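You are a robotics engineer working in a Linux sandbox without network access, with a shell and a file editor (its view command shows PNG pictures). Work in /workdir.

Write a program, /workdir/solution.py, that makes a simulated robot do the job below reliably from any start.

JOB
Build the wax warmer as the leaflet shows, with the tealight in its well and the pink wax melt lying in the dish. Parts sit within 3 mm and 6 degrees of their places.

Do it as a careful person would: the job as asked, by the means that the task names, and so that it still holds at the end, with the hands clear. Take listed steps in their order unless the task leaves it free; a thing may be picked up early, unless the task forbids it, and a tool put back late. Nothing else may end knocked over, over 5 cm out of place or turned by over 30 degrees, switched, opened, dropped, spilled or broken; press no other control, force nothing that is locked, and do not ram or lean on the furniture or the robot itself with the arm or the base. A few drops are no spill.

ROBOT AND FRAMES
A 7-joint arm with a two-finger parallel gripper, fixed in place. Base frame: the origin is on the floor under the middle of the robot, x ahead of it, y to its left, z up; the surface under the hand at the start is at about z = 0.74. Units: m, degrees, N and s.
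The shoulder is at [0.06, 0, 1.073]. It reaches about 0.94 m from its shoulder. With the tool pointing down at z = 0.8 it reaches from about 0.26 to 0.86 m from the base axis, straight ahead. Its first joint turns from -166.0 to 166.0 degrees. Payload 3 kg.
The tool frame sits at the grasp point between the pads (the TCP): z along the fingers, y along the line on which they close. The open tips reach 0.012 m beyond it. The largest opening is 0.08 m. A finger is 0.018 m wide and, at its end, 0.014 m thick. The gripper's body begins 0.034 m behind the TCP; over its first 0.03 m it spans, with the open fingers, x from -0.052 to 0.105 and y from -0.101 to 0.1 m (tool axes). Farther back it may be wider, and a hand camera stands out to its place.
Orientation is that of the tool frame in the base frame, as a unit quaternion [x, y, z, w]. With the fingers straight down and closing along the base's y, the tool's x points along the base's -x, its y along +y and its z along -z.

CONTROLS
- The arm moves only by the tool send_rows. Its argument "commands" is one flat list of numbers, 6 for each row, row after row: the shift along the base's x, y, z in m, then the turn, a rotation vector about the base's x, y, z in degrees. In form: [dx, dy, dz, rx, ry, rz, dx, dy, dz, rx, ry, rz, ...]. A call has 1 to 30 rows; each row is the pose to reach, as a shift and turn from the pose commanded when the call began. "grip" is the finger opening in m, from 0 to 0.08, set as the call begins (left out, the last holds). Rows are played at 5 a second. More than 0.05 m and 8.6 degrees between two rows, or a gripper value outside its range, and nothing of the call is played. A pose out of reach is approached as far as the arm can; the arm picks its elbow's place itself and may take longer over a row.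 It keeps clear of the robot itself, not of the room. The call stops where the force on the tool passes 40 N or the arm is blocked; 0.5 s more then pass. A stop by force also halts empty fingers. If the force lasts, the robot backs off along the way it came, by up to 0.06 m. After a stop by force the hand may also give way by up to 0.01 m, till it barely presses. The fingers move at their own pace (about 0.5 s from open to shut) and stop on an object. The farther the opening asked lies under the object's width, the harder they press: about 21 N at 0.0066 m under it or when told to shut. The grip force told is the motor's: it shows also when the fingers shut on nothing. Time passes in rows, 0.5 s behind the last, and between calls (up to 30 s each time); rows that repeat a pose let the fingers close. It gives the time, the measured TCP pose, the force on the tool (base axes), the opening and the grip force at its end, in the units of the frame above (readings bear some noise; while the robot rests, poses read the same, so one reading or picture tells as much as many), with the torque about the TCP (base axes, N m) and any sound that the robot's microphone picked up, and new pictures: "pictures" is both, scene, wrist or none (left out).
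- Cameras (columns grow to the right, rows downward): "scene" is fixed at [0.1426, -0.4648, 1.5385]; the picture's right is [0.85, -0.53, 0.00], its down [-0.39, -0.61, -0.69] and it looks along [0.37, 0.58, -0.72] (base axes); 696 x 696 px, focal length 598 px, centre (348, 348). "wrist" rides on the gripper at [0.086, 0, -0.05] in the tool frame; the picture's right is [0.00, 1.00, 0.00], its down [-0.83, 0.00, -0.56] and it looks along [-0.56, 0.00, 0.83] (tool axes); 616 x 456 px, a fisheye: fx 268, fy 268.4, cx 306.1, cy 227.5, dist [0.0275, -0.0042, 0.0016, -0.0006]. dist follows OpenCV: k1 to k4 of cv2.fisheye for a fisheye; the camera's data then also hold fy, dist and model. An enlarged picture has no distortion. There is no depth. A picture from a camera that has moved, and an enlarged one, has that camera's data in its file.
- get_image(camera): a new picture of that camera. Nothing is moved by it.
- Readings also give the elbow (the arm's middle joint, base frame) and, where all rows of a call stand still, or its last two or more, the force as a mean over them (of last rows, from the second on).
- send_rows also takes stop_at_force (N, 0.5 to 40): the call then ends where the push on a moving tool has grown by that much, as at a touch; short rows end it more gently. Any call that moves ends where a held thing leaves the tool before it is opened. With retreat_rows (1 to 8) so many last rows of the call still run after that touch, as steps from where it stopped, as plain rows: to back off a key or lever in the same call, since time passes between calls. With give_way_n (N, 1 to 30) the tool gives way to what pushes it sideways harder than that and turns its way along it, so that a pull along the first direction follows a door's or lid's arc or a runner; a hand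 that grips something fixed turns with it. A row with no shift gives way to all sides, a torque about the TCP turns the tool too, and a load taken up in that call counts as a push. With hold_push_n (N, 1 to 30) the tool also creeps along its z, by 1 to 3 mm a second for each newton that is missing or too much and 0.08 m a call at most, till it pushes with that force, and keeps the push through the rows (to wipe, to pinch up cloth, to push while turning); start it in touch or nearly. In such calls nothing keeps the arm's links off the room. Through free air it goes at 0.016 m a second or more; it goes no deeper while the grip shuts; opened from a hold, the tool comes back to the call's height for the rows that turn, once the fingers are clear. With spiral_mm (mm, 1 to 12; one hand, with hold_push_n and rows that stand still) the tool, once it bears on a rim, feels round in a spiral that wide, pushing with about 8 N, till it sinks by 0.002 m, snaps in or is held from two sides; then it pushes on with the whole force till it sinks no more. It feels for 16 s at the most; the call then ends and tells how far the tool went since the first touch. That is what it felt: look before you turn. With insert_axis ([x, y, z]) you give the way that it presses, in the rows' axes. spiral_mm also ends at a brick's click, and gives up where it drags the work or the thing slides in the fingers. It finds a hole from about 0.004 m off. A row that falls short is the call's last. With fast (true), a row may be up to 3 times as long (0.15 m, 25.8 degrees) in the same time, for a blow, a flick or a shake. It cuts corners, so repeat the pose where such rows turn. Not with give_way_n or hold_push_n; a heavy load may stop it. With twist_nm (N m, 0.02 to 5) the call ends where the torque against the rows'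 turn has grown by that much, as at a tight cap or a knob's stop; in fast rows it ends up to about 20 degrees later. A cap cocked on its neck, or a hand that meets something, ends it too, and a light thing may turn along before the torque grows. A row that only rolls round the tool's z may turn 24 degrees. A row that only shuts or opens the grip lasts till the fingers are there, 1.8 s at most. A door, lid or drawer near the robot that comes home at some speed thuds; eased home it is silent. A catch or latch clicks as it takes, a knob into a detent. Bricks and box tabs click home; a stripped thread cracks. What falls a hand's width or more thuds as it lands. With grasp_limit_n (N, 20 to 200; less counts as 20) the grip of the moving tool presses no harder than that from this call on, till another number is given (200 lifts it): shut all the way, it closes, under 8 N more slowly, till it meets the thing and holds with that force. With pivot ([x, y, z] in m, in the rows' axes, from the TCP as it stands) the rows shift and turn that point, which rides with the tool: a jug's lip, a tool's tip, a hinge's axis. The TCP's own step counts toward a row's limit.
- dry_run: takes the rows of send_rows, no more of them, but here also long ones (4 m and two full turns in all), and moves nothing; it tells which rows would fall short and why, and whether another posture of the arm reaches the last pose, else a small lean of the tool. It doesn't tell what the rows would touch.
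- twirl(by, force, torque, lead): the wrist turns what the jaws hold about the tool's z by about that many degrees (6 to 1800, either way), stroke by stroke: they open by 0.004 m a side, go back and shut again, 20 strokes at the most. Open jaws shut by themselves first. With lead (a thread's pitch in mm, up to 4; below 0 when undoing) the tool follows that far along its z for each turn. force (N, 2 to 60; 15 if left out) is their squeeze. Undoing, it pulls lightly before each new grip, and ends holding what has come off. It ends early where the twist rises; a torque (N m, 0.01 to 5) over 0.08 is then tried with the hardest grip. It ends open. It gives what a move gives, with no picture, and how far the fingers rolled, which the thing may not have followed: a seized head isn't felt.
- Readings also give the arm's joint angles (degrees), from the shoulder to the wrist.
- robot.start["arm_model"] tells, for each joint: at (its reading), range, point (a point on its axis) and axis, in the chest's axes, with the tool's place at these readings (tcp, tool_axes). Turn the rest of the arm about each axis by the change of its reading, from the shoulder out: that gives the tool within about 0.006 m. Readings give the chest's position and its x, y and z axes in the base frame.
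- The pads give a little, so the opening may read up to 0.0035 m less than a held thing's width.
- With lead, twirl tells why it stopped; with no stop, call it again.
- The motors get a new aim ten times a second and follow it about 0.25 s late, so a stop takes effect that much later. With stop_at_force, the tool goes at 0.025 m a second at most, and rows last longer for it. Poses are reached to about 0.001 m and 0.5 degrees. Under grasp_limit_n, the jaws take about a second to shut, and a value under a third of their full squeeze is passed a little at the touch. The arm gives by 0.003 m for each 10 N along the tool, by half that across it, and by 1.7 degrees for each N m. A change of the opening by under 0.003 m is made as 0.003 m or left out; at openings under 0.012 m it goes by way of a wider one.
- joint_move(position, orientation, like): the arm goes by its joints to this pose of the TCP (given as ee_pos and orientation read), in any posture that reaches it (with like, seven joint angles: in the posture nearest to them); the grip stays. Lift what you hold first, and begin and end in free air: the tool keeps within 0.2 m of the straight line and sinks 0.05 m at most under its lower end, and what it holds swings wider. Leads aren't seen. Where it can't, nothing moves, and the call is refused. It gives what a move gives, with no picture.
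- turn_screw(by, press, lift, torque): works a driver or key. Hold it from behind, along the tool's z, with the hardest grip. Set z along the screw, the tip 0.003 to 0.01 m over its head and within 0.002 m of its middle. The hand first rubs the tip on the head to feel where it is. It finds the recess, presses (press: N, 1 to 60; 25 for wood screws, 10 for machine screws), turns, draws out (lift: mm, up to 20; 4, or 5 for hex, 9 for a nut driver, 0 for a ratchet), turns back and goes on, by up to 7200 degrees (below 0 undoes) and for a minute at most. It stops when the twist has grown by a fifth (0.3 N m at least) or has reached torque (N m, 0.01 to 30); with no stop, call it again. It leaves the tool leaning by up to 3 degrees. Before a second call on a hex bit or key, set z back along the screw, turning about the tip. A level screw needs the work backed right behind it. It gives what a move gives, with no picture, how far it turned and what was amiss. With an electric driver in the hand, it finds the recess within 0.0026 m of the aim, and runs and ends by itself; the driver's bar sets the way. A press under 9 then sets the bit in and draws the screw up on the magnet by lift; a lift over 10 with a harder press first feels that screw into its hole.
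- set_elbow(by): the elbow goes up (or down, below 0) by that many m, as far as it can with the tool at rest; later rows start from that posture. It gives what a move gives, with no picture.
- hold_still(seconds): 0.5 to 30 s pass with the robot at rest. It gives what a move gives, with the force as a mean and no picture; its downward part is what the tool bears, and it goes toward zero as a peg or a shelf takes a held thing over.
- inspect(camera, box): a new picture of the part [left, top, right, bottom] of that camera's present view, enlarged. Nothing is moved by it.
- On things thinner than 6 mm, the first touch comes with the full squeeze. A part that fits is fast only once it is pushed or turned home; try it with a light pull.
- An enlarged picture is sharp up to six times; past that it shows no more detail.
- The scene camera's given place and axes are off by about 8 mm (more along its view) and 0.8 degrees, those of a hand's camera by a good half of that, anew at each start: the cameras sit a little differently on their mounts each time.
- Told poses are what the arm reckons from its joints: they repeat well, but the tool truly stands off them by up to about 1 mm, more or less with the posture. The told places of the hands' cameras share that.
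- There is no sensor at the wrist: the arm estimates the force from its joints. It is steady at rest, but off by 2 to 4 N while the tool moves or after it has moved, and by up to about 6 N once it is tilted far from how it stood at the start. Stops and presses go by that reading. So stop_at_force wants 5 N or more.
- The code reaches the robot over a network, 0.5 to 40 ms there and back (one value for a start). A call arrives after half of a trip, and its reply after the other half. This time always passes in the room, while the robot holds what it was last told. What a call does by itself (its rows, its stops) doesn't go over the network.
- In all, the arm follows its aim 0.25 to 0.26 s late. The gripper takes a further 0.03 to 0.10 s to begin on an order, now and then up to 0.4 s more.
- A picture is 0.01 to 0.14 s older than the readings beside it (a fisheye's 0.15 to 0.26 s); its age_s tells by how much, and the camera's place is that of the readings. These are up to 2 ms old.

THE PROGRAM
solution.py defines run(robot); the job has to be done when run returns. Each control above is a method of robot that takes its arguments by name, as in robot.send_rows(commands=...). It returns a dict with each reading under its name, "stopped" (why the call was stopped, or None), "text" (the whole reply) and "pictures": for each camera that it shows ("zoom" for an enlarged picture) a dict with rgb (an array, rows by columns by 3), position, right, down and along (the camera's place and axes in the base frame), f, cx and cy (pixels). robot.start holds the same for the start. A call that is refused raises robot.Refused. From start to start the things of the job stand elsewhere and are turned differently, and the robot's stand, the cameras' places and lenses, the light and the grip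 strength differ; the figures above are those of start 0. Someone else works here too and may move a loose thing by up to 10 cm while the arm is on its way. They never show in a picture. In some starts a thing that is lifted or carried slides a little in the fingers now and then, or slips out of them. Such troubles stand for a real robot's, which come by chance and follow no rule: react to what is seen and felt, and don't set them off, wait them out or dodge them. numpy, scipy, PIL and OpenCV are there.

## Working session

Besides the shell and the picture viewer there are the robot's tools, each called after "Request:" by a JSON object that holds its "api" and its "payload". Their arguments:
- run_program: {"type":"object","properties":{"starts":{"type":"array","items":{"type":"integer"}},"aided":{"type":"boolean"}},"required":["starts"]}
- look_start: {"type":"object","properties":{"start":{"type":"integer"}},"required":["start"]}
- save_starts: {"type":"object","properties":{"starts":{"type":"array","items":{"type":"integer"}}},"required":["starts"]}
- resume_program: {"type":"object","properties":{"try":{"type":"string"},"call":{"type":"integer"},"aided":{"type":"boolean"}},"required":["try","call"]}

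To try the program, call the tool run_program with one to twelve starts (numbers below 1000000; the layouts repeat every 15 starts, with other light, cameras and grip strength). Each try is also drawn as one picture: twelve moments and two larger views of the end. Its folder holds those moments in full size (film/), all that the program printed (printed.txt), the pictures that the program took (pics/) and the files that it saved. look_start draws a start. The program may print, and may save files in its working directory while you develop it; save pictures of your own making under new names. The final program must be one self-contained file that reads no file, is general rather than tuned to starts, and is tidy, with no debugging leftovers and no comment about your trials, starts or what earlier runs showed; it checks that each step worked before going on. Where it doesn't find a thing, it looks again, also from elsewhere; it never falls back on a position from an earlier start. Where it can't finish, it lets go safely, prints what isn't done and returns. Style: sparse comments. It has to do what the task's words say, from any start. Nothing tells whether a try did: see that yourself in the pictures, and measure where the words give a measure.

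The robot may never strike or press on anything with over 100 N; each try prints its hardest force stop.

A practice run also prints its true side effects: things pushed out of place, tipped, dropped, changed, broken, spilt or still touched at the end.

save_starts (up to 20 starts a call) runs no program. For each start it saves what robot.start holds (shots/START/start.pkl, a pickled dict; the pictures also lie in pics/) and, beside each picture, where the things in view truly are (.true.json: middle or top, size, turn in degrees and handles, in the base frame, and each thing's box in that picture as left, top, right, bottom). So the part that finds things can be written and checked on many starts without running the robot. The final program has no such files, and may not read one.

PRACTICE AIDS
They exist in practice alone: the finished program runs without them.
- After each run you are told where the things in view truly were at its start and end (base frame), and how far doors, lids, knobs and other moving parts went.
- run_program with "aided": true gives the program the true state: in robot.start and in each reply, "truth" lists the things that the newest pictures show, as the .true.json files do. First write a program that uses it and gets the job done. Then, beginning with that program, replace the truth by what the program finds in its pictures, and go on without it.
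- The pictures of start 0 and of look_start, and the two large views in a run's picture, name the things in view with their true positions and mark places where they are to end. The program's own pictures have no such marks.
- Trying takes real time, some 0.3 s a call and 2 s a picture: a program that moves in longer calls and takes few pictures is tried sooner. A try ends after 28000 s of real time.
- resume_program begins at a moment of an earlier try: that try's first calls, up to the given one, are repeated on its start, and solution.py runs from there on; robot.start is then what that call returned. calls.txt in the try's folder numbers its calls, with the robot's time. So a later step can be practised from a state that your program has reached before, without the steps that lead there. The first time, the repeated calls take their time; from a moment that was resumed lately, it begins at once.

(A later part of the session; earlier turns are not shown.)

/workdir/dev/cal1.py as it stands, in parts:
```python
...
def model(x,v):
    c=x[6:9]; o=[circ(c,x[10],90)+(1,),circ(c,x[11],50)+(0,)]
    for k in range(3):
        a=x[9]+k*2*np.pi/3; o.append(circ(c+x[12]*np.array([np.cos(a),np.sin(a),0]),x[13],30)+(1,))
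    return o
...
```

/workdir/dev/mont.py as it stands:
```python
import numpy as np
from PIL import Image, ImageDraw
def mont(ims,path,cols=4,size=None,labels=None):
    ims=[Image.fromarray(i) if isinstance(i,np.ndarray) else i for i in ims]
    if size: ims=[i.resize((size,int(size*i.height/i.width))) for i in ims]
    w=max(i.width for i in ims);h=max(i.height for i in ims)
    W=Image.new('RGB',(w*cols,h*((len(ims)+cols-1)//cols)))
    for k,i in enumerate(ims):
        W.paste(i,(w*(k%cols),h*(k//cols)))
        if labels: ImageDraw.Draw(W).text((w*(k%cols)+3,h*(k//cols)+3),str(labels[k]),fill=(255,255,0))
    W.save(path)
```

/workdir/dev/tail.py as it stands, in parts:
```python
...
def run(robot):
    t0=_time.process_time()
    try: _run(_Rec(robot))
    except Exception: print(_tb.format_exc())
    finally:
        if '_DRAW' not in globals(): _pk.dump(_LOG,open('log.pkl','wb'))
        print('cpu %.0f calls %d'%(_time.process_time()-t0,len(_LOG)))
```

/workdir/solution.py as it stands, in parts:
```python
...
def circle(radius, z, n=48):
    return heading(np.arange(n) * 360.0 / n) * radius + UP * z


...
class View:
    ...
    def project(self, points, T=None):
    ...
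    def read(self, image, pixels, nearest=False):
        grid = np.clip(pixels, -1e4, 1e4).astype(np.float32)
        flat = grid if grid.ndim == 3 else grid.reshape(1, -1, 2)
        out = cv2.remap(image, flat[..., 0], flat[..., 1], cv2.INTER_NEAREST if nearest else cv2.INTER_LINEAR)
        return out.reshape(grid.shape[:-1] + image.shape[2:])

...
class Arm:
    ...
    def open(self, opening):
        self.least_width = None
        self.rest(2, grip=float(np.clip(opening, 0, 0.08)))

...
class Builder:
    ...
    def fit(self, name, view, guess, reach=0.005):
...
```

```bash
cd /workdir; cut -c1-210 runs/007_start7/printed.txt | sed -n '1,215p' | grep -v "rows[0-9]*  \[" | sed 's/the force on the tool changed.*//'
```

```text
survey [['foot', 'holder', 'tealight', 'ring', 'dish', 'melt']]
    {'foot': [567.0, -19.0, 740.0], 'holder': [619.0, 216.0, 740.0], 'post1': [602.0, 174.0, 746.0], 'post2': [619.0, 216.0, 746.0], 'post3': [637.0, 257.0, 746.0], 'tealight': [495.0, 121.0, 740.0], 'ring': [6
calibrate []
    fit0 @10 calibrate foot_edges zoom q1.00 n211 [575.  -20.8 743. ] lean 0.2 yaw 48 d[0.2 1.5 3. ]
    fit1 @13 calibrate foot_edges zoom q0.99 n211 [574.5 -24.3 743. ] lean 0.4 yaw 48 d[-1.5  0.2  3. ]
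    fit2 @16 calibrate foot_edges zoom q0.93 n200 [578.1 -25.6 742.9] lean 0.3 yaw 48 d[ 0.6 -0.5  2.9]
    fit3 @19 calibrate foot_edges zoom q0.98 n208 [579.5 -22.3 742.7] lean 0.1 yaw 48 d[ 1.4 -0.2  2.7]
    fit4 @19 calibrate foot_edges wide q0.97 n182 [574.5 -21.5 741.4] lean 0.2 yaw 48 d[-5.1  0.8 -1.3]
    fit5 @19 calibrate foot_edges wide q0.97 n186 [574.  -24.5 743.6] lean 0.5 yaw 48 d[-5.6 -2.1  1. ]
    fit6 @19 calibrate foot_edges wide q1.00 n189 [575.9 -25.1 743.6] lean 0.3 yaw 48 d[-3.6 -2.8  0.9]
    mount [1.1 0.9 3.9] [1.5 0.5 2.1] [576.9 -23.  740. ] lean 0.0 yaw 48
pick ['tealight']
  #20 t31 rows2 {'grip': 0.06} [577.9 -26.  872.2] F [ 1.6 -0.4  0.4] w60.1 
    fit7 @23 fit tealight_edges zoom q1.00 n72 [494.6 122.9 740. ] lean 0.0 yaw 2 d[-0.2  1.9  0. ]
    fit8 @25 fit tealight_edges zoom q0.85 n61 [494.9 123.1 740.1] lean 0.0 yaw 8 d[0.4 0.2 0.1]
  #27 t42 rows4 {'stop_at_force': 7.0} [495.  122.9 761.4] F [1.8 0.5 0.8] w60.1 
  #28 t43 rows4 {'grip': 0.0} [495.  122.8 761.5] F [1.6 0.4 0.6] w36.7 
place ['tealight']
    fit9 @31 fit <lambda> zoom q0.99 n134 [576.9 -22.8 740.2] lean 0.0 yaw 48 d[0.  0.2 0.2]
    fit10 @32 measure_load tealight_edges zoom q0.80 n41 [577.  -22.3 792.5] lean 1.5 yaw -12 d[0.  0.9 0.3] inhand d[ 0.1  0.9 -0.3] r[ 0.4 -1.3  0. ]
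    fit11 @34 fit <lambda> zoom q0.98 n122 [576.7 -22.9 740.1] lean 0.1 yaw 48 d[-0.2 -0.1 -0.1]
    fit12 @35 measure_load tealight_edges zoom q1.00 n51 [576.4 -22.7 770.4] lean 0.9 yaw -12 d[-0.9  0.1  0.1] inhand d[0.9 0.1 0. ] r[0.1 0.9 0. ]
  #37 t54 rows2 {'stop_at_force': 7.0} [578.2 -23.9 777.4] F [ 3.7  1.6 -0.1] w36.7 stopped in row 2: 
  #38 t54 rows2 {'grip': 0.048} [578.2 -23.9 777.4] F [ 3.4  1.6 -0.3] w47.6 
seated ['tealight']
    fit13 @40 seated tealight_edges zoom q1.00 n72 [574.8 -22.3 759.9] lean 1.9 yaw 48 d[-1.9  0.6  3.8]
    -> False
not seated tealight
pick ['post1']
  #41 t58 rows2 {'grip': 0.034} [577.7 -24.5 816.9] F [ 0.3 -0.5 -0.1] w33.5 
    fit14 @43 fit holder_edges zoom q1.00 n104 [618.7 215.9 739.8] lean 0.0 yaw 67 d[-0.8  0.1 -0.2]
    fit15 @45 fit holder_edges zoom q1.00 n101 [618.6 216.2 739.7] lean 0.0 yaw 67 d[-0.1  0.3 -0.1]
  #47 t66 rows7 {'stop_at_force': 7.0} [601.6 174.4 807.9] F [1.1 0.  0.7] w33.5 
  #48 t67 rows4 {'grip': 0.0} [601.6 174.4 807.9] F [1.2 0.1 0.8] w12.1 
place ['post1']
    fit16 @51 fit <lambda> wide q0.98 n181 [576.6 -22.9 740.2] lean 0.1 yaw 48 d[-0.1  0.   0.1]
    fit17 @52 measure_load post_edges zoom q0.99 n125 [608.4  11.6 791.7] lean 1.1 yaw 48 d[ 0.9  0.8 -0.3] inhand d[-0.9  0.7  0.3] r[ 0.1  1.1 -0.5]
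    fit18 @54 fit <lambda> wide q0.98 n166 [576.7 -22.9 740. ] lean 0.1 yaw 48 d[ 0.  -0.  -0.1]
    fit19 @55 measure_load post_edges zoom q0.98 n126 [607.   11.2 769.9] lean 0.1 yaw 48 d[-0.2  0.1 -0.5] inhand d[0.2 0.1 0.5] r[ 0.1 -0.1 -0.4]
  #57 t77 rows5 {'stop_at_force': 7.0} [605.7  10.2 824. ] F [ 1.9 -0.4 -0.7] w12.1 stopped in row 3: 
  #58 t89 rows3 {'hold_push_n': 8, 'spiral_mm': 3, 'insert_axis': [0, 0, -1]} [609.    9.8 807.2] F [2.  0.7 0.7] w12.1 the tool went since the first touch: [0.003, -0.0003, -0.0168] | stopped in row 3: it sank
  #59 t90 rows2 {'grip': 0.03} [609.    9.7 807.1] F [2.7 0.8 0.2] w30.0 
seated ['post1']
    fit20 @61 seated <lambda> zoom q1.00 n161 [607.8  11.2 745.9] lean 0.7 yaw -0 d[ 0.3 -0.2 -1.1]
    -> True
pick ['post2']
  #62 t94 rows2 {'grip': 0.034} [608.9   9.8 876.8] F [1.9 0.  0.5] w33.9 
    fit21 @64 fit holder_edges zoom q1.00 n118 [618.4 216.1 739.7] lean 0.0 yaw 67 d[-0.2 -0.  -0.1]
    fit22 @66 fit holder_edges zoom q1.00 n117 [618.4 216.  739.6] lean 0.0 yaw 67 d[-0.  -0.1 -0.1]
  #68 t101 rows7 {'stop_at_force': 7.0} [618.7 216.7 807.4] F [ 2.2 -1.1  0.3] w33.9 
  #69 t103 rows4 {'grip': 0.0} [618.8 216.7 807.5] F [ 2.4 -1.3  0.4] w11.7 
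place ['post2']
    fit23 @72 fit <lambda> zoom q0.90 n105 [576.8 -23.1 740. ] lean 0.1 yaw 48 d[ 0.1 -0.2 -0.1]
    fit24 @73 measure_load post_edges zoom q0.98 n121 [591.3 -66.2 792.5] lean 0.4 yaw 78 d[0.7 0.3 0.4] inhand d[-0.8 -0.1 -0.4] r[ 0.2  0.4 -0.5]
    fit25 @75 fit <lambda> zoom q0.87 n80 [577.  -22.9 740. ] lean 0.2 yaw 48 d[ 0.2  0.2 -0. ]
    fit26 @76 measure_load post_edges zoom q0.97 n118 [591.2 -66.2 769.7] lean 0.1 yaw 78 d[-0.1  0.2  0.2] inhand d[-0.   0.2 -0.2] r[-0.1  0.1 -0.6]
  #78 t115 rows5 {'stop_at_force': 7.0} [590.8 -67.2 808.7] F [2.3 1.2 1.5] w12.1 stopped in row 5: 
  #79 t116 rows2 {'grip': 0.03} [590.8 -67.2 808.7] F [2.  0.9 1. ] w30.0 
seated ['post2']
    fit27 @81 seated <lambda> zoom q1.00 n162 [591.2 -66.5 745.9] lean 0.8 yaw -0 d[ 0.   0.2 -1.2]
    -> True
pick ['post3']
  #82 t119 rows2 {'grip': 0.034} [590.4 -67.8 876.8] F [1.6 0.3 0.2] w33.9 
    fit28 @84 fit holder_edges zoom q1.00 n128 [618.6 216.  739.6] lean 0.0 yaw 67 d[ 0.2 -0.1  0. ]
    fit29 @86 fit holder_edges wide q1.00 n128 [618.5 216.  739.8] lean 0.0 yaw 67 d[-0.1  0.   0.1]
  #88 t127 rows7 {'stop_at_force': 7.0} [636.  257.8 806.9] F [ 3.  -0.8  0.7] w33.9 
  #89 t129 rows4 {'grip': 0.0} [636.  257.7 806.9] F [ 3.  -1.1  0.9] w12.1 
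place ['post3']
    fit30 @92 fit <lambda> zoom q1.00 n68 [576.9 -22.9 740.1] lean 0.2 yaw 48 d[-0.1 -0.   0.2]
    fit31 @93 measure_load post_edges zoom q0.95 n123 [532.9 -12.3 792. ] lean 1.1 yaw 38 d[0.7 0.9 0.4] inhand d[-0.6  0.9 -0.4] r[-0.1  1.  -0.9]
    fit32 @95 fit <lambda> zoom q1.00 n53 [576.8 -22.9 740.4] lean 0.1 yaw 48 d[-0.1 -0.   0.2]
    fit33 @96 measure_load post_edges zoom q0.98 n125 [532.2 -13.  769.5] lean 0.2 yaw 38 d[-0.3 -0.1  0.1] inhand d[ 0.3 -0.1 -0.1] r[0.1 0.5 0.2]
  #98 t140 rows5 {'stop_at_force': 7.0} [531.  -13.8 808. ] F [1.5 0.1 1.9] w12.1 stopped in row 5: 
  #99 t142 rows2 {'grip': 0.03} [530.5 -13.4 807.8] F [ 1.3 -0.1  2.5] w30.0 
seated ['post3']
    fit34 @101 seated <lambda> zoom q0.98 n158 [532.1 -13.5 745.3] lean 1.0 yaw 0 d[ 0.3 -0.2 -1.9]
    -> True
pick ['ring']
  #102 t145 rows2 {'grip': 0.044} [530.  -13.6 876.8] F [ 1.4 -0.4  0.6] w44.1 
    fit35 @104 fit <lambda> zoom q0.42 n77 [ 637.1 -238.7  748.4] lean 3.9 yaw 3 d[-5.   6.2  8.4]
    fit36 @104 fit ring_edges zoom q0.46 n112 [ 636.2 -238.2  749.3] lean 3.6 yaw 21 d[-0.9  0.5  0.8]
    fit37 @105 fit <lambda> wide q0.92 n168 [ 631.3 -235.5  752.2] lean 0.1 yaw -4 d[-5.2  7.7 12.2]
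    fit38 @105 fit ring_edges wide q0.93 n225 [ 631.2 -235.4  752.1] lean 0.1 yaw 27 d[-0.  0. -0.]
    fit39 @106 fit <lambda> zoom q0.92 n169 [ 631.2 -235.2  752.4] lean 0.2 yaw 24 d[-0.   0.2  0.2]
    fit40 @106 fit ring_edges zoom q0.93 n225 [ 631.2 -235.2  752.3] lean 0.1 yaw 27 d[ 0.  0. -0.]
    fit41 @109 fit <lambda> zoom q0.94 n172 [ 631.3 -235.4  752.3] lean 0.2 yaw 26 d[ 0.1 -0.2 -0. ]
    fit42 @109 fit ring_edges zoom q0.95 n232 [ 631.3 -235.4  752.3] lean 0.2 yaw 27 d[ 0.  0. -0.]
    fit43 @112 fit <lambda> wide q0.90 n141 [ 631.3 -235.1  752.3] lean 0.1 yaw 27 d[ 0.   0.2 -0.1]
    fit44 @112 fit ring_edges wide q0.92 n186 [ 631.4 -235.2  752.2] lean 0.2 yaw 27 d[ 0. -0. -0.]
  #114 t156 rows5 {'stop_at_force': 7.0} [ 589.3 -246.4  757.6] F [ 1.3 -0.3 -0.9] w44.1 
  #115 t158 rows4 {'grip': 0.0} [ 589.3 -246.5  757.7] F [ 1.3 -0.6 -0.8] w25.7 
place ['ring']
    fit45 @118 fit <lambda> zoom q1.00 n43 [576.7 -22.8 740.4] lean 0.1 yaw 47 d[-0.   0.1 -0. ]
    fit46 @119 measure_load ring_edges wide q0.92 n156 [577.6 -22.3 862.5] lean 0.4 yaw 48 d[ 0.1  0.6 -0.1] inhand d[0.4 0.4 0.1] r[-0.4 -0.1 -0.3]
    fit47 @121 fit <lambda> zoom q1.00 n36 [576.7 -22.7 740.3] lean 0.1 yaw 47 d[-0.1  0.  -0. ]
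    fit48 @122 measure_load ring_edges wide q0.96 n164 [577.7 -22.5 840.6] lean 0.2 yaw 47 d[ 0.3 -0.1  0.2] inhand d[-0.3  0.2 -0.2] r[-0.1  0.   0. ]
  #124 t168 rows4 {'stop_at_force': 7.0} [540.7 -47.9 829.7] F [ 0.8 -0.9 -0.1] w25.7 stopped in row 4: 
  #125 t169 rows2 {'grip': 0.038} [540.7 -47.9 829.6] F [ 0.8 -0.8 -0.4] w37.8 
seated ['ring']
    fit49 @127 seated ring_edges zoom q0.91 n193 [576.9 -22.7 824. ] lean 0.1 yaw 48 d[ 0.2  0.  -0.3]
    -> True
pick ['dish']
  #128 t172 rows2 {'grip': 0.024} [539.5 -47.8 875.6] F [ 1.4  0.7 -1. ] w23.8 
    fit50 @130 fit dish_edges zoom q0.97 n144 [ 646.  -459.5  740.2] lean 0.0 yaw 4 d[-7.9  5.7  0.2]
    fit51 @132 fit dish_edges zoom q0.98 n127 [ 645.7 -459.5  739.9] lean 0.1 yaw 9 d[-0.2  0.1 -0.2]
  #134 t180 rows5 {'stop_at_force': 7.0} [ 613.5 -480.9  767.7] F [2.2 1.9 0.4] w23.8 
  #135 t182 rows4 {'grip': 0.0} [ 613.6 -480.9  767.8] F [2.8 1.4 0.7] w4.3 
place ['dish']
    fit52 @138 fit <lambda> zoom q0.74 n66 [577.7 -23.  824.5] lean 3.3 yaw 41 d[ 1.  -0.3  0.2]
    fit53 @138 fit ring_edges zoom q0.69 n80 [577.5 -23.  824.5] lean 3.8 yaw 32 d[-0.2  0.  -0. ]
    fit54 @139 measure_load dish_edges wide q0.89 n91 [576.9 -23.1 860.3] lean 1.1 yaw 29 d[-0.9 -0.1  0.5] inhand d[ 0.7 -0.5 -0.7] r[ 1.2  0.3 -0.3]
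    fit55 @141 fit <lambda> zoom q0.84 n77 [577.4 -22.7 824.3] lean 3.9 yaw 30 d[-0.2  0.3 -0.2]
    fit56 @141 fit ring_edges zoom q0.78 n87 [577.3 -22.7 824.2] lean 4.1 yaw 47 d[-0.  -0.  -0.1]
    fit57 @142 measure_load dish_edges wide q0.89 n91 [577.4 -23.2 859.6] lean 0.5 yaw 19 d[-0.5  0.1 -0.1] inhand d[ 0.4 -0.2 -0. ] r[ 0.3  0.2 -0.3]
    fit58 @144 fit <lambda> zoom q0.77 n60 [577.3 -23.  824.3] lean 4.4 yaw 45 d[ 0.  -0.4  0.2]
    fit59 @144 fit ring_edges zoom q0.71 n70 [577.5 -23.  824.2] lean 4.3 yaw 48 d[ 0.1  0.  -0.2]
    fit60 @145 measure_load dish_edges wide q0.96 n97 [578.1 -22.5 838. ] lean 0.5 yaw 19 d[ 0.  -0.1  0. ] inhand d[-0.1 -0.  -0. ] r[-0.2 -0.2 -0. ]
  #147 t195 rows2 {'stop_at_force': 7.0} [550.7 -51.2 848.3] F [0.7 0.9 4.3] w4.3 
  #148 t196 rows2 {'grip': 0.016} [551.1 -50.8 848.1] F [1.1 1.5 4.2] w16.0 
seated ['dish']
    fit61 @150 seated dish_edges zoom q0.99 n146 [575.2 -23.  820.9] lean 0.2 yaw 48 d[-2.2  0.  -3.2]
    -> False
not seated dish
pick ['melt']
  #151 t199 rows2 {'grip': 0.056} [550.2 -51.  897.9] F [ 1.6  0.2 -0.3] w56.2 
    fit62 @153 fit melt_edges zoom q0.79 n108 [700.6  -0.  740.1] lean 0.0 yaw 1 d[-1.6 -0.7  0.1]
    fit63 @155 fit melt_edges zoom q0.79 n108 [700.1   0.2 740.1] lean 0.1 yaw -4 d[-0.5  0.2  0. ]
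  #157 t209 rows4 {'stop_at_force': 7.0} [701.    0.8 759.7] F [ 1.4 -0.4  0.1] w56.2 
  #158 t210 rows4 {'grip': 0.0} [700.6   0.8 759.6] F [ 0.2  0.1 -0.3] w32.8 
place ['melt']
    fit64 @161 fit dish_edges zoom q0.00 n0 [573.7 -23.2 824.1] lean 0.0 yaw 36 d[-3.7 -0.2 -0.1]
    fit65 @162 fit dish_edges wide q1.00 n91 [573.7 -23.3 824.1] lean 0.0 yaw -2 d[-6.5  3.  -0.1]
    fit66 @163 fit dish_edges zoom q0.00 n0 [573.9 -23.2 823.9] lean 0.0 yaw -15 d[ 0.1  0.1 -0.1]
find ['dish']
    fit67 @165 fit dish_edges zoom q1.00 n130 [574.6 -23.1 824.1] lean 0.0 yaw 49 d[-2.9 -0.1 -0.1]
    fit68 @166 measure_load melt_edges zoom q0.90 n79 [579.1 -22.8 954.7] lean 5.0 yaw -58 d[-2.5  0.6  0.4] inhand d[ 2.5  0.6 -0.4] r[-0.1  5.   0.1]
    fit69 @168 fit dish_edges zoom q0.36 n42 [573.5 -23.2 824. ] lean 0.0 yaw 48 d[-1.1 -0.1 -0.1]
    fit70 @169 fit dish_edges wide q0.92 n105 [574.1 -23.2 824. ] lean 0.0 yaw 7 d[-10.6   6.2  -0.1]
    fit71 @170 fit dish_edges zoom q0.90 n104 [574.1 -23.3 823.9] lean 0.0 yaw 2 d[ 0.  -0.1 -0.1]
    fit72 @171 measure_load melt_edges zoom q0.89 n78 [575.3 -23.6 883.2] lean 1.2 yaw -58 d[ 0.3 -0.2  0.1] inhand d[-0.3 -0.2 -0.1] r[ 1.4 -0.  -0. ]
    fit73 @173 fit dish_edges zoom q0.32 n29 [574.4 -23.1 823.9] lean 0.0 yaw -6 d[0.2 0.1 0. ]
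    fit74 @174 fit dish_edges wide q0.86 n79 [573.2 -23.2 823.8] lean 0.0 yaw -0 d[ 0.4  1.3 -0.1]
    fit75 @175 fit dish_edges zoom q0.63 n58 [574.1 -23.2 823.7] lean 0.0 yaw 4 d[ 0.9 -0.  -0.1]
    fit76 @176 measure_load melt_edges zoom q0.88 n78 [574.5 -22.9 860.3] lean 0.6 yaw -58 d[-0.1  0.2 -0.2] inhand d[0.1 0.2 0.2] r[ 0.5  0.2 -0.2]
  #178 t226 rows5 {'stop_at_force': 7.0} [575.6 -24.3 852.8] F [ 1.7 -0.6 -0.3] w32.8 stopped in row 5: 
  #179 t226 rows2 {'grip': 0.039} [575.6 -24.2 852.9] F [ 1.7 -0.6  0.3] w38.6 
seated ['melt']
```

View /workdir/runs/007_start7/film.png

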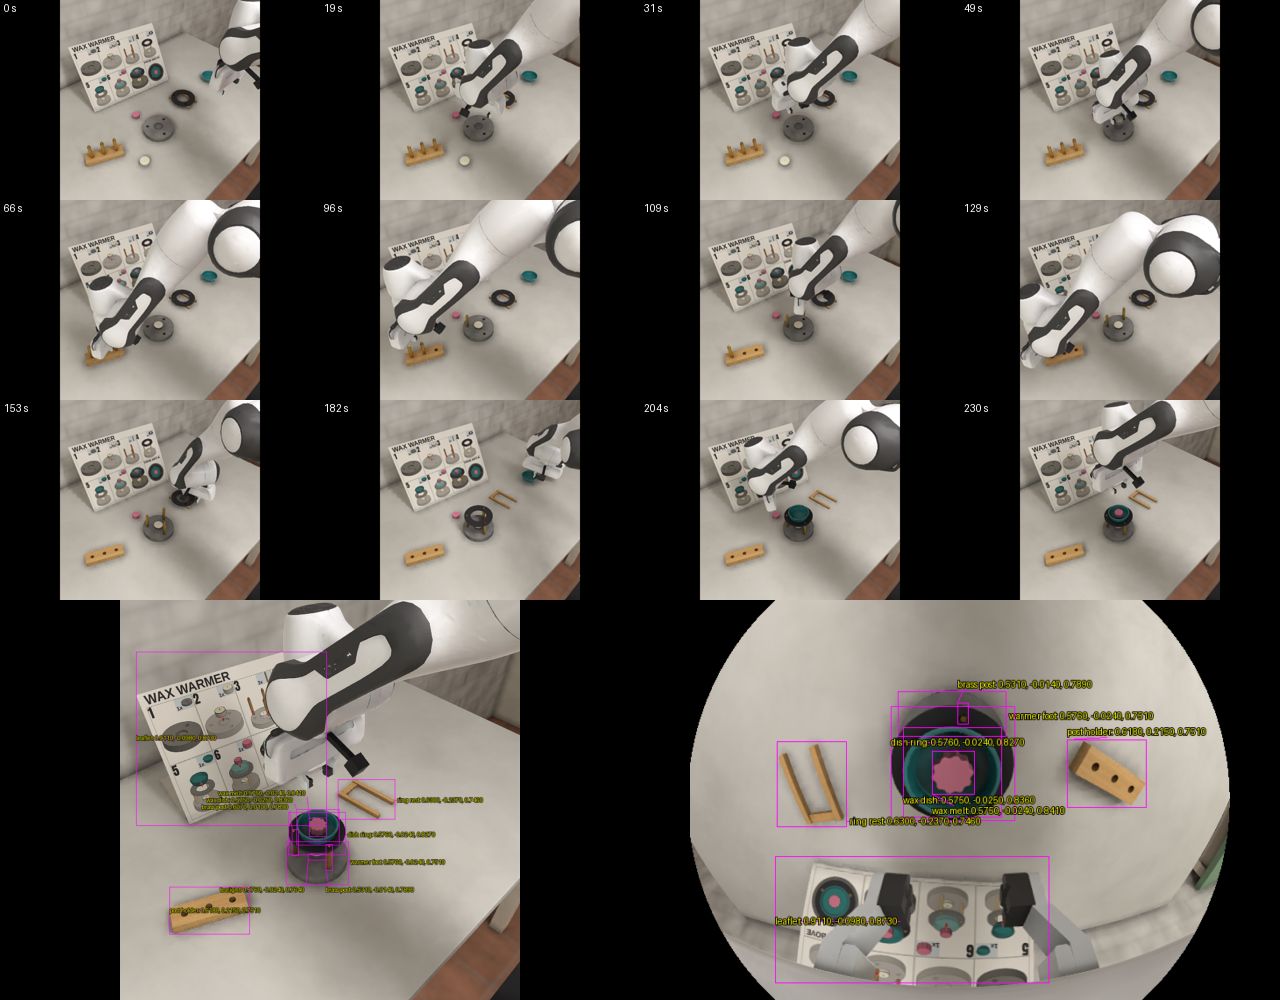

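```bash
cd /workdir; cat > dev/replay.py <<'E'
# usage: replay.py RUN_DIR_PREFIX [fit numbers | a-b] ; replays the run's own solution (saved by build) or current src with -c
import sys,glob,pickle,io,contextlib
sys.path.insert(0,'/workdir/dev')
from mont import mont
import numpy as np, cv2
from PIL import Image
args=[a for a in sys.argv[1:] if not a.startswith('-')]
run_dir=glob.glob(f'/workdir/runs/{args[0]}*')[0]
want=[]
for a in args[1:]:
    want+=list(range(int(a.split('-')[0]),int(a.split('-')[-1])+1))
LOG=pickle.load(open(run_dir+'/log.pkl','rb'))
class Stop(BaseException): pass
def load(i):
    n,k,rep=LOG[i]; rep=dict(rep); rep['pictures']={a:dict(p,rgb=np.asarray(Image.open(f'{run_dir}/pics/{i:03d}_{a}.png').convert('RGB'))) for a,p in rep['pictures'].items()}
    return rep
class Robot:
    class Refused(Exception): pass
    def __init__(s): s.i=0; s.start=load(0)
    def __getattr__(s,n):
        def g(**k):
            s.i+=1
            if s.i>=len(LOG) or LOG[s.i][0]!=n: print('DIVERGED at',s.i,n,file=sys.stderr); raise Stop
            return load(s.i)
        return g
ims=[];labels=[]
def _DRAW(fit,v,model):
    n=len(G['_FITS'])
    if n not in want: return
    T=fit.T; im=np.clip(v.rgb*170,0,255).astype(np.uint8); im[v.free==0]=(im[v.free==0]*.7+[0,0,60]).astype(np.uint8)
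    for P,_,_,_ in model(G['apply'](np.linalg.inv(T),v.eye)):
        for q in np.clip(v.project(G['apply'](T,P)),-999,2000): cv2.circle(im,tuple(int(a*16) for a in q),14,(255,0,0),-1,cv2.LINE_AA,4)
    if fit.count:
        for q in fit.pixels[~fit.inliers]: cv2.circle(im,tuple(int(a*16) for a in q),18,(0,255,0),-1,cv2.LINE_AA,4)
    ims.append(im); labels.append(f'fit{n} q{fit.quality:.2f}')
    if n==max(want): raise Stop
G={'_DRAW':_DRAW}
src=open('/workdir/solution.py').read() if '-c' in sys.argv else open(run_dir+'/source.txt').read()
exec(compile(src,'solution','exec'),G)
out=io.StringIO()
try:
    with contextlib.redirect_stdout(sys.stdout if '-v' in sys.argv else out): G['run'](Robot())
except Stop: pass
if ims:
    c=min(len(ims),3 if len(ims)<=6 else 4); mont(ims,'/workdir/a.png',c,min(600,1600//c),labels)
E
cat > build.sh <<'E'
#!/bin/bash
cd /workdir; cat src/*.py > solution.py
if [ "$1" != final ]; then cat dev/tail.py >> solution.py; python3 - <<'P'
s=open('solution.py').read()
open('solution.py','a').write('\n_SOURCE=%r\n'%s)
P
fi
python3 -c "import ast;ast.parse(open('solution.py').read())" && wc -l solution.py
E
cp solution.py runs/007_start7/source.txt
sed -i "s/        if '_DRAW' not in globals(): _pk.dump(_LOG,open('log.pkl','wb'))/        if '_DRAW' not in globals(): _pk.dump(_LOG,open('log.pkl','wb')); open('source.txt','w').write(_SOURCE)/" dev/tail.py
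time python3 dev/replay.py 007 13 17 45 48 53 57 61 64 66 69 72 77
```

```text
real	0m1.078s
user	0m1.086s
sys	0m0.123s
```

View /workdir/a.png

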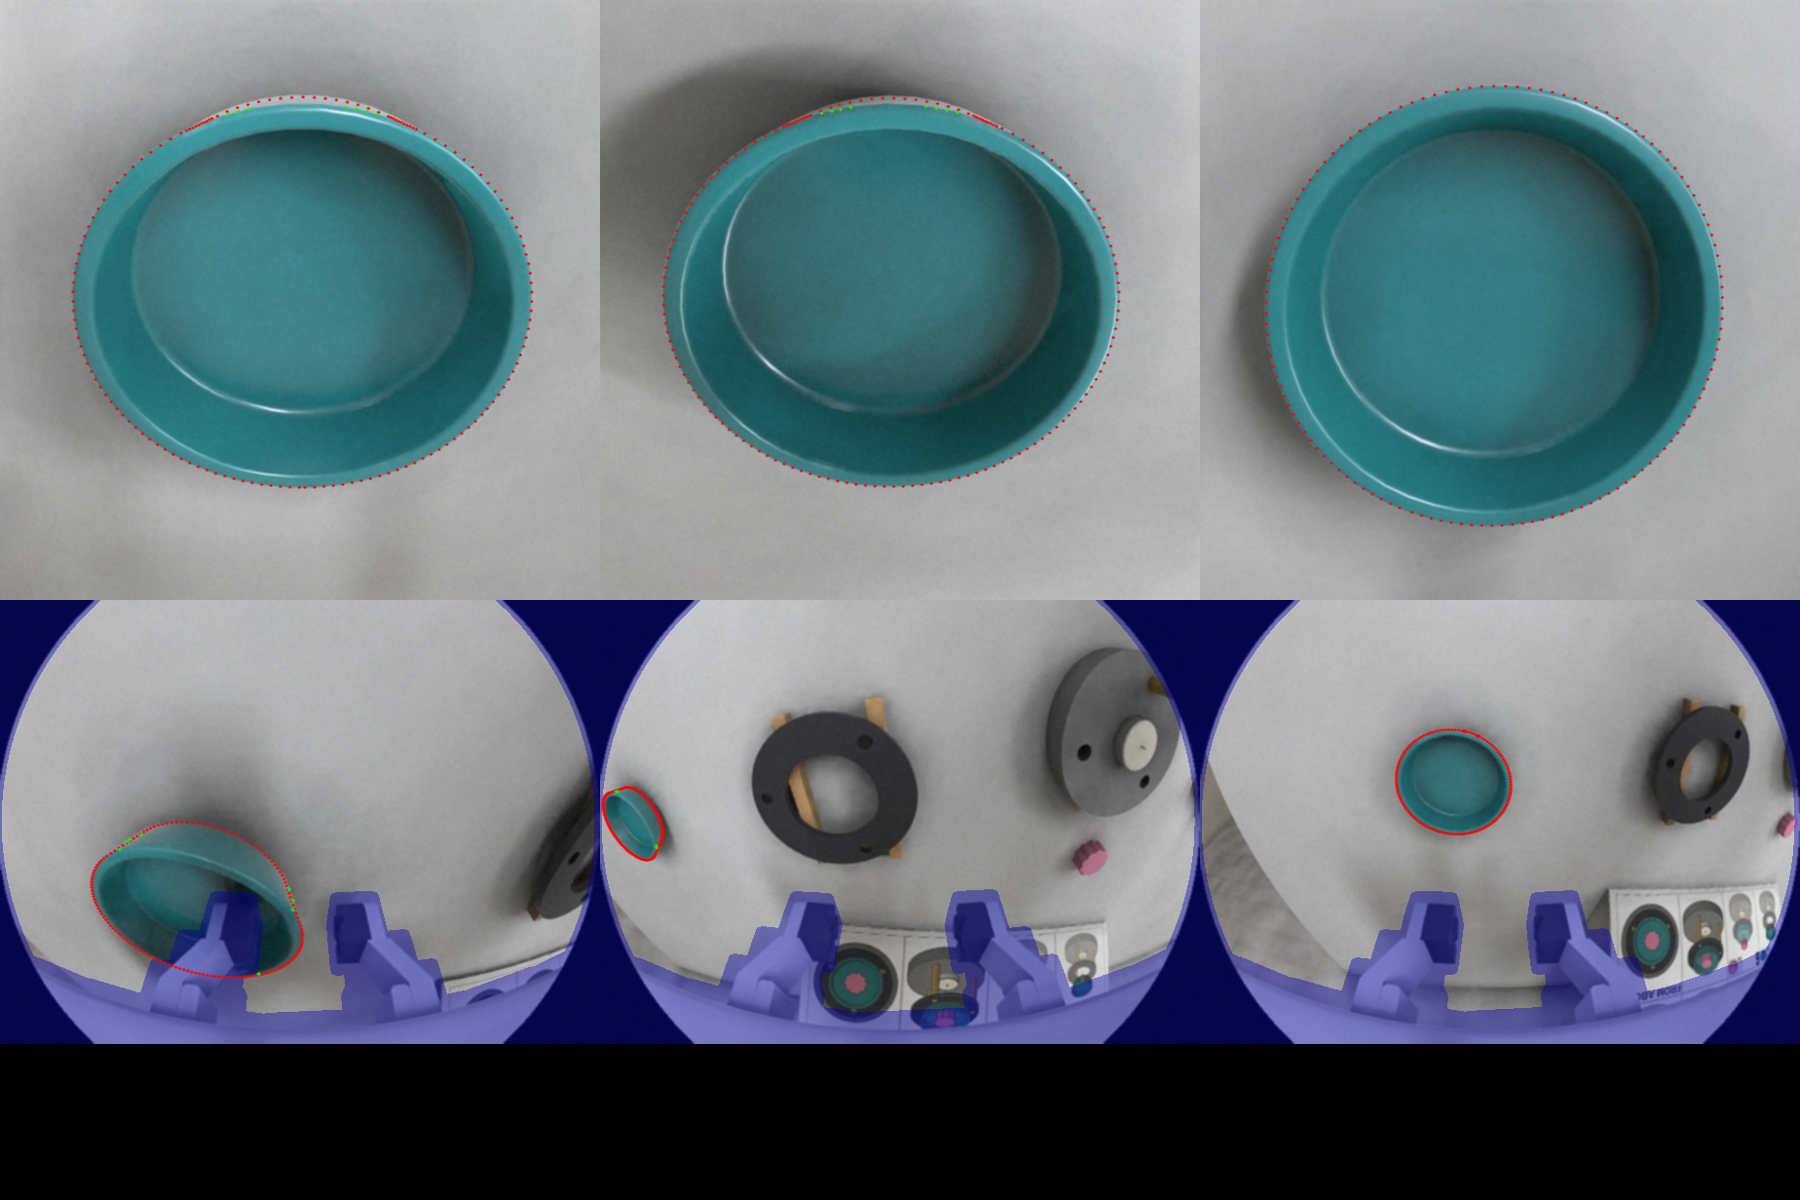

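```bash
cd /workdir; python3 dev/replay.py 007 13 -v | tail -12; ls runs/007_start7/pics | head -14; ls runs/007_start7/pics | wc -l; head -8 runs/007_start7/calls.txt
```

```text
  File "solution", line 902, in wide
  File "solution", line 1357, in g
  File "/workdir/dev/replay.py", line 24, in g
    return load(s.i)
  File "/workdir/dev/replay.py", line 15, in load
    n,k,rep=LOG[i]; rep=dict(rep); rep['pictures']={a:dict(p,rgb=np.asarray(Image.open(f'{run_dir}/pics/{i:03d}_{a}.png').convert('RGB'))) for a,p in rep['pictures'].items()}
                                                                            ~~~~~~~~~~^^^^^^^^^^^^^^^^^^^^^^^^^^^^^^^^^^^
    fp = builtins.open(filename, "rb")
FileNotFoundError: [Errno 2] No such file or directory: '/workdir/runs/007_start7/pics/007_wrist.png'

cpu 0 calls 7
000_scene.json
000_scene.png
000_wrist.json
000_wrist.png
001_scene.json
001_scene.png
003_wrist.json
003_wrist.png
005_wrist.json
005_wrist.png
008_wrist.json
008_wrist.png
011_wrist.json
011_wrist.png
158
1 0.1 s get_image
2 2.5 s send_rows
3 2.6 s get_image
4 5.0 s send_rows
5 5.1 s get_image
6 7.5 s send_rows
7 7.5 s get_image
8 18.5 s send_rows
```

```bash
cd /workdir; python3 - <<'E'
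s=open('dev/replay.py').read()
a=s.index("def load(i):"); b=s.index("class Robot:")
s=s[:a]+'''FILES=sorted(glob.glob(run_dir+'/pics/*.png'),key=lambda f:(int(f.split('/')[-1].split('_')[0]),f)); NAME={}
for i,(n,k,rep) in enumerate(LOG):
    for a in sorted(rep['pictures']):
        NAME[i,a]=FILES.pop(0); assert a in NAME[i,a].split('/')[-1]
def load(i):
    n,k,rep=LOG[i]; rep=dict(rep); rep['pictures']={a:dict(p,rgb=np.asarray(Image.open(NAME[i,a]).convert('RGB'))) for a,p in rep['pictures'].items()}
    return rep
'''+s[b:]
s=s.replace("ims=[];labels=[]","import os\nif os.path.exists('/workdir/a.png'): os.remove('/workdir/a.png')\nims=[];labels=[]")
open('dev/replay.py','w').write(s)
E
time python3 dev/replay.py 007 13 17 45 48 53 57 61 64 66 69 72 77
```

```text
DIVERGED at 171 send_rows

real	0m13.771s
user	0m13.954s
sys	0m0.299s
```

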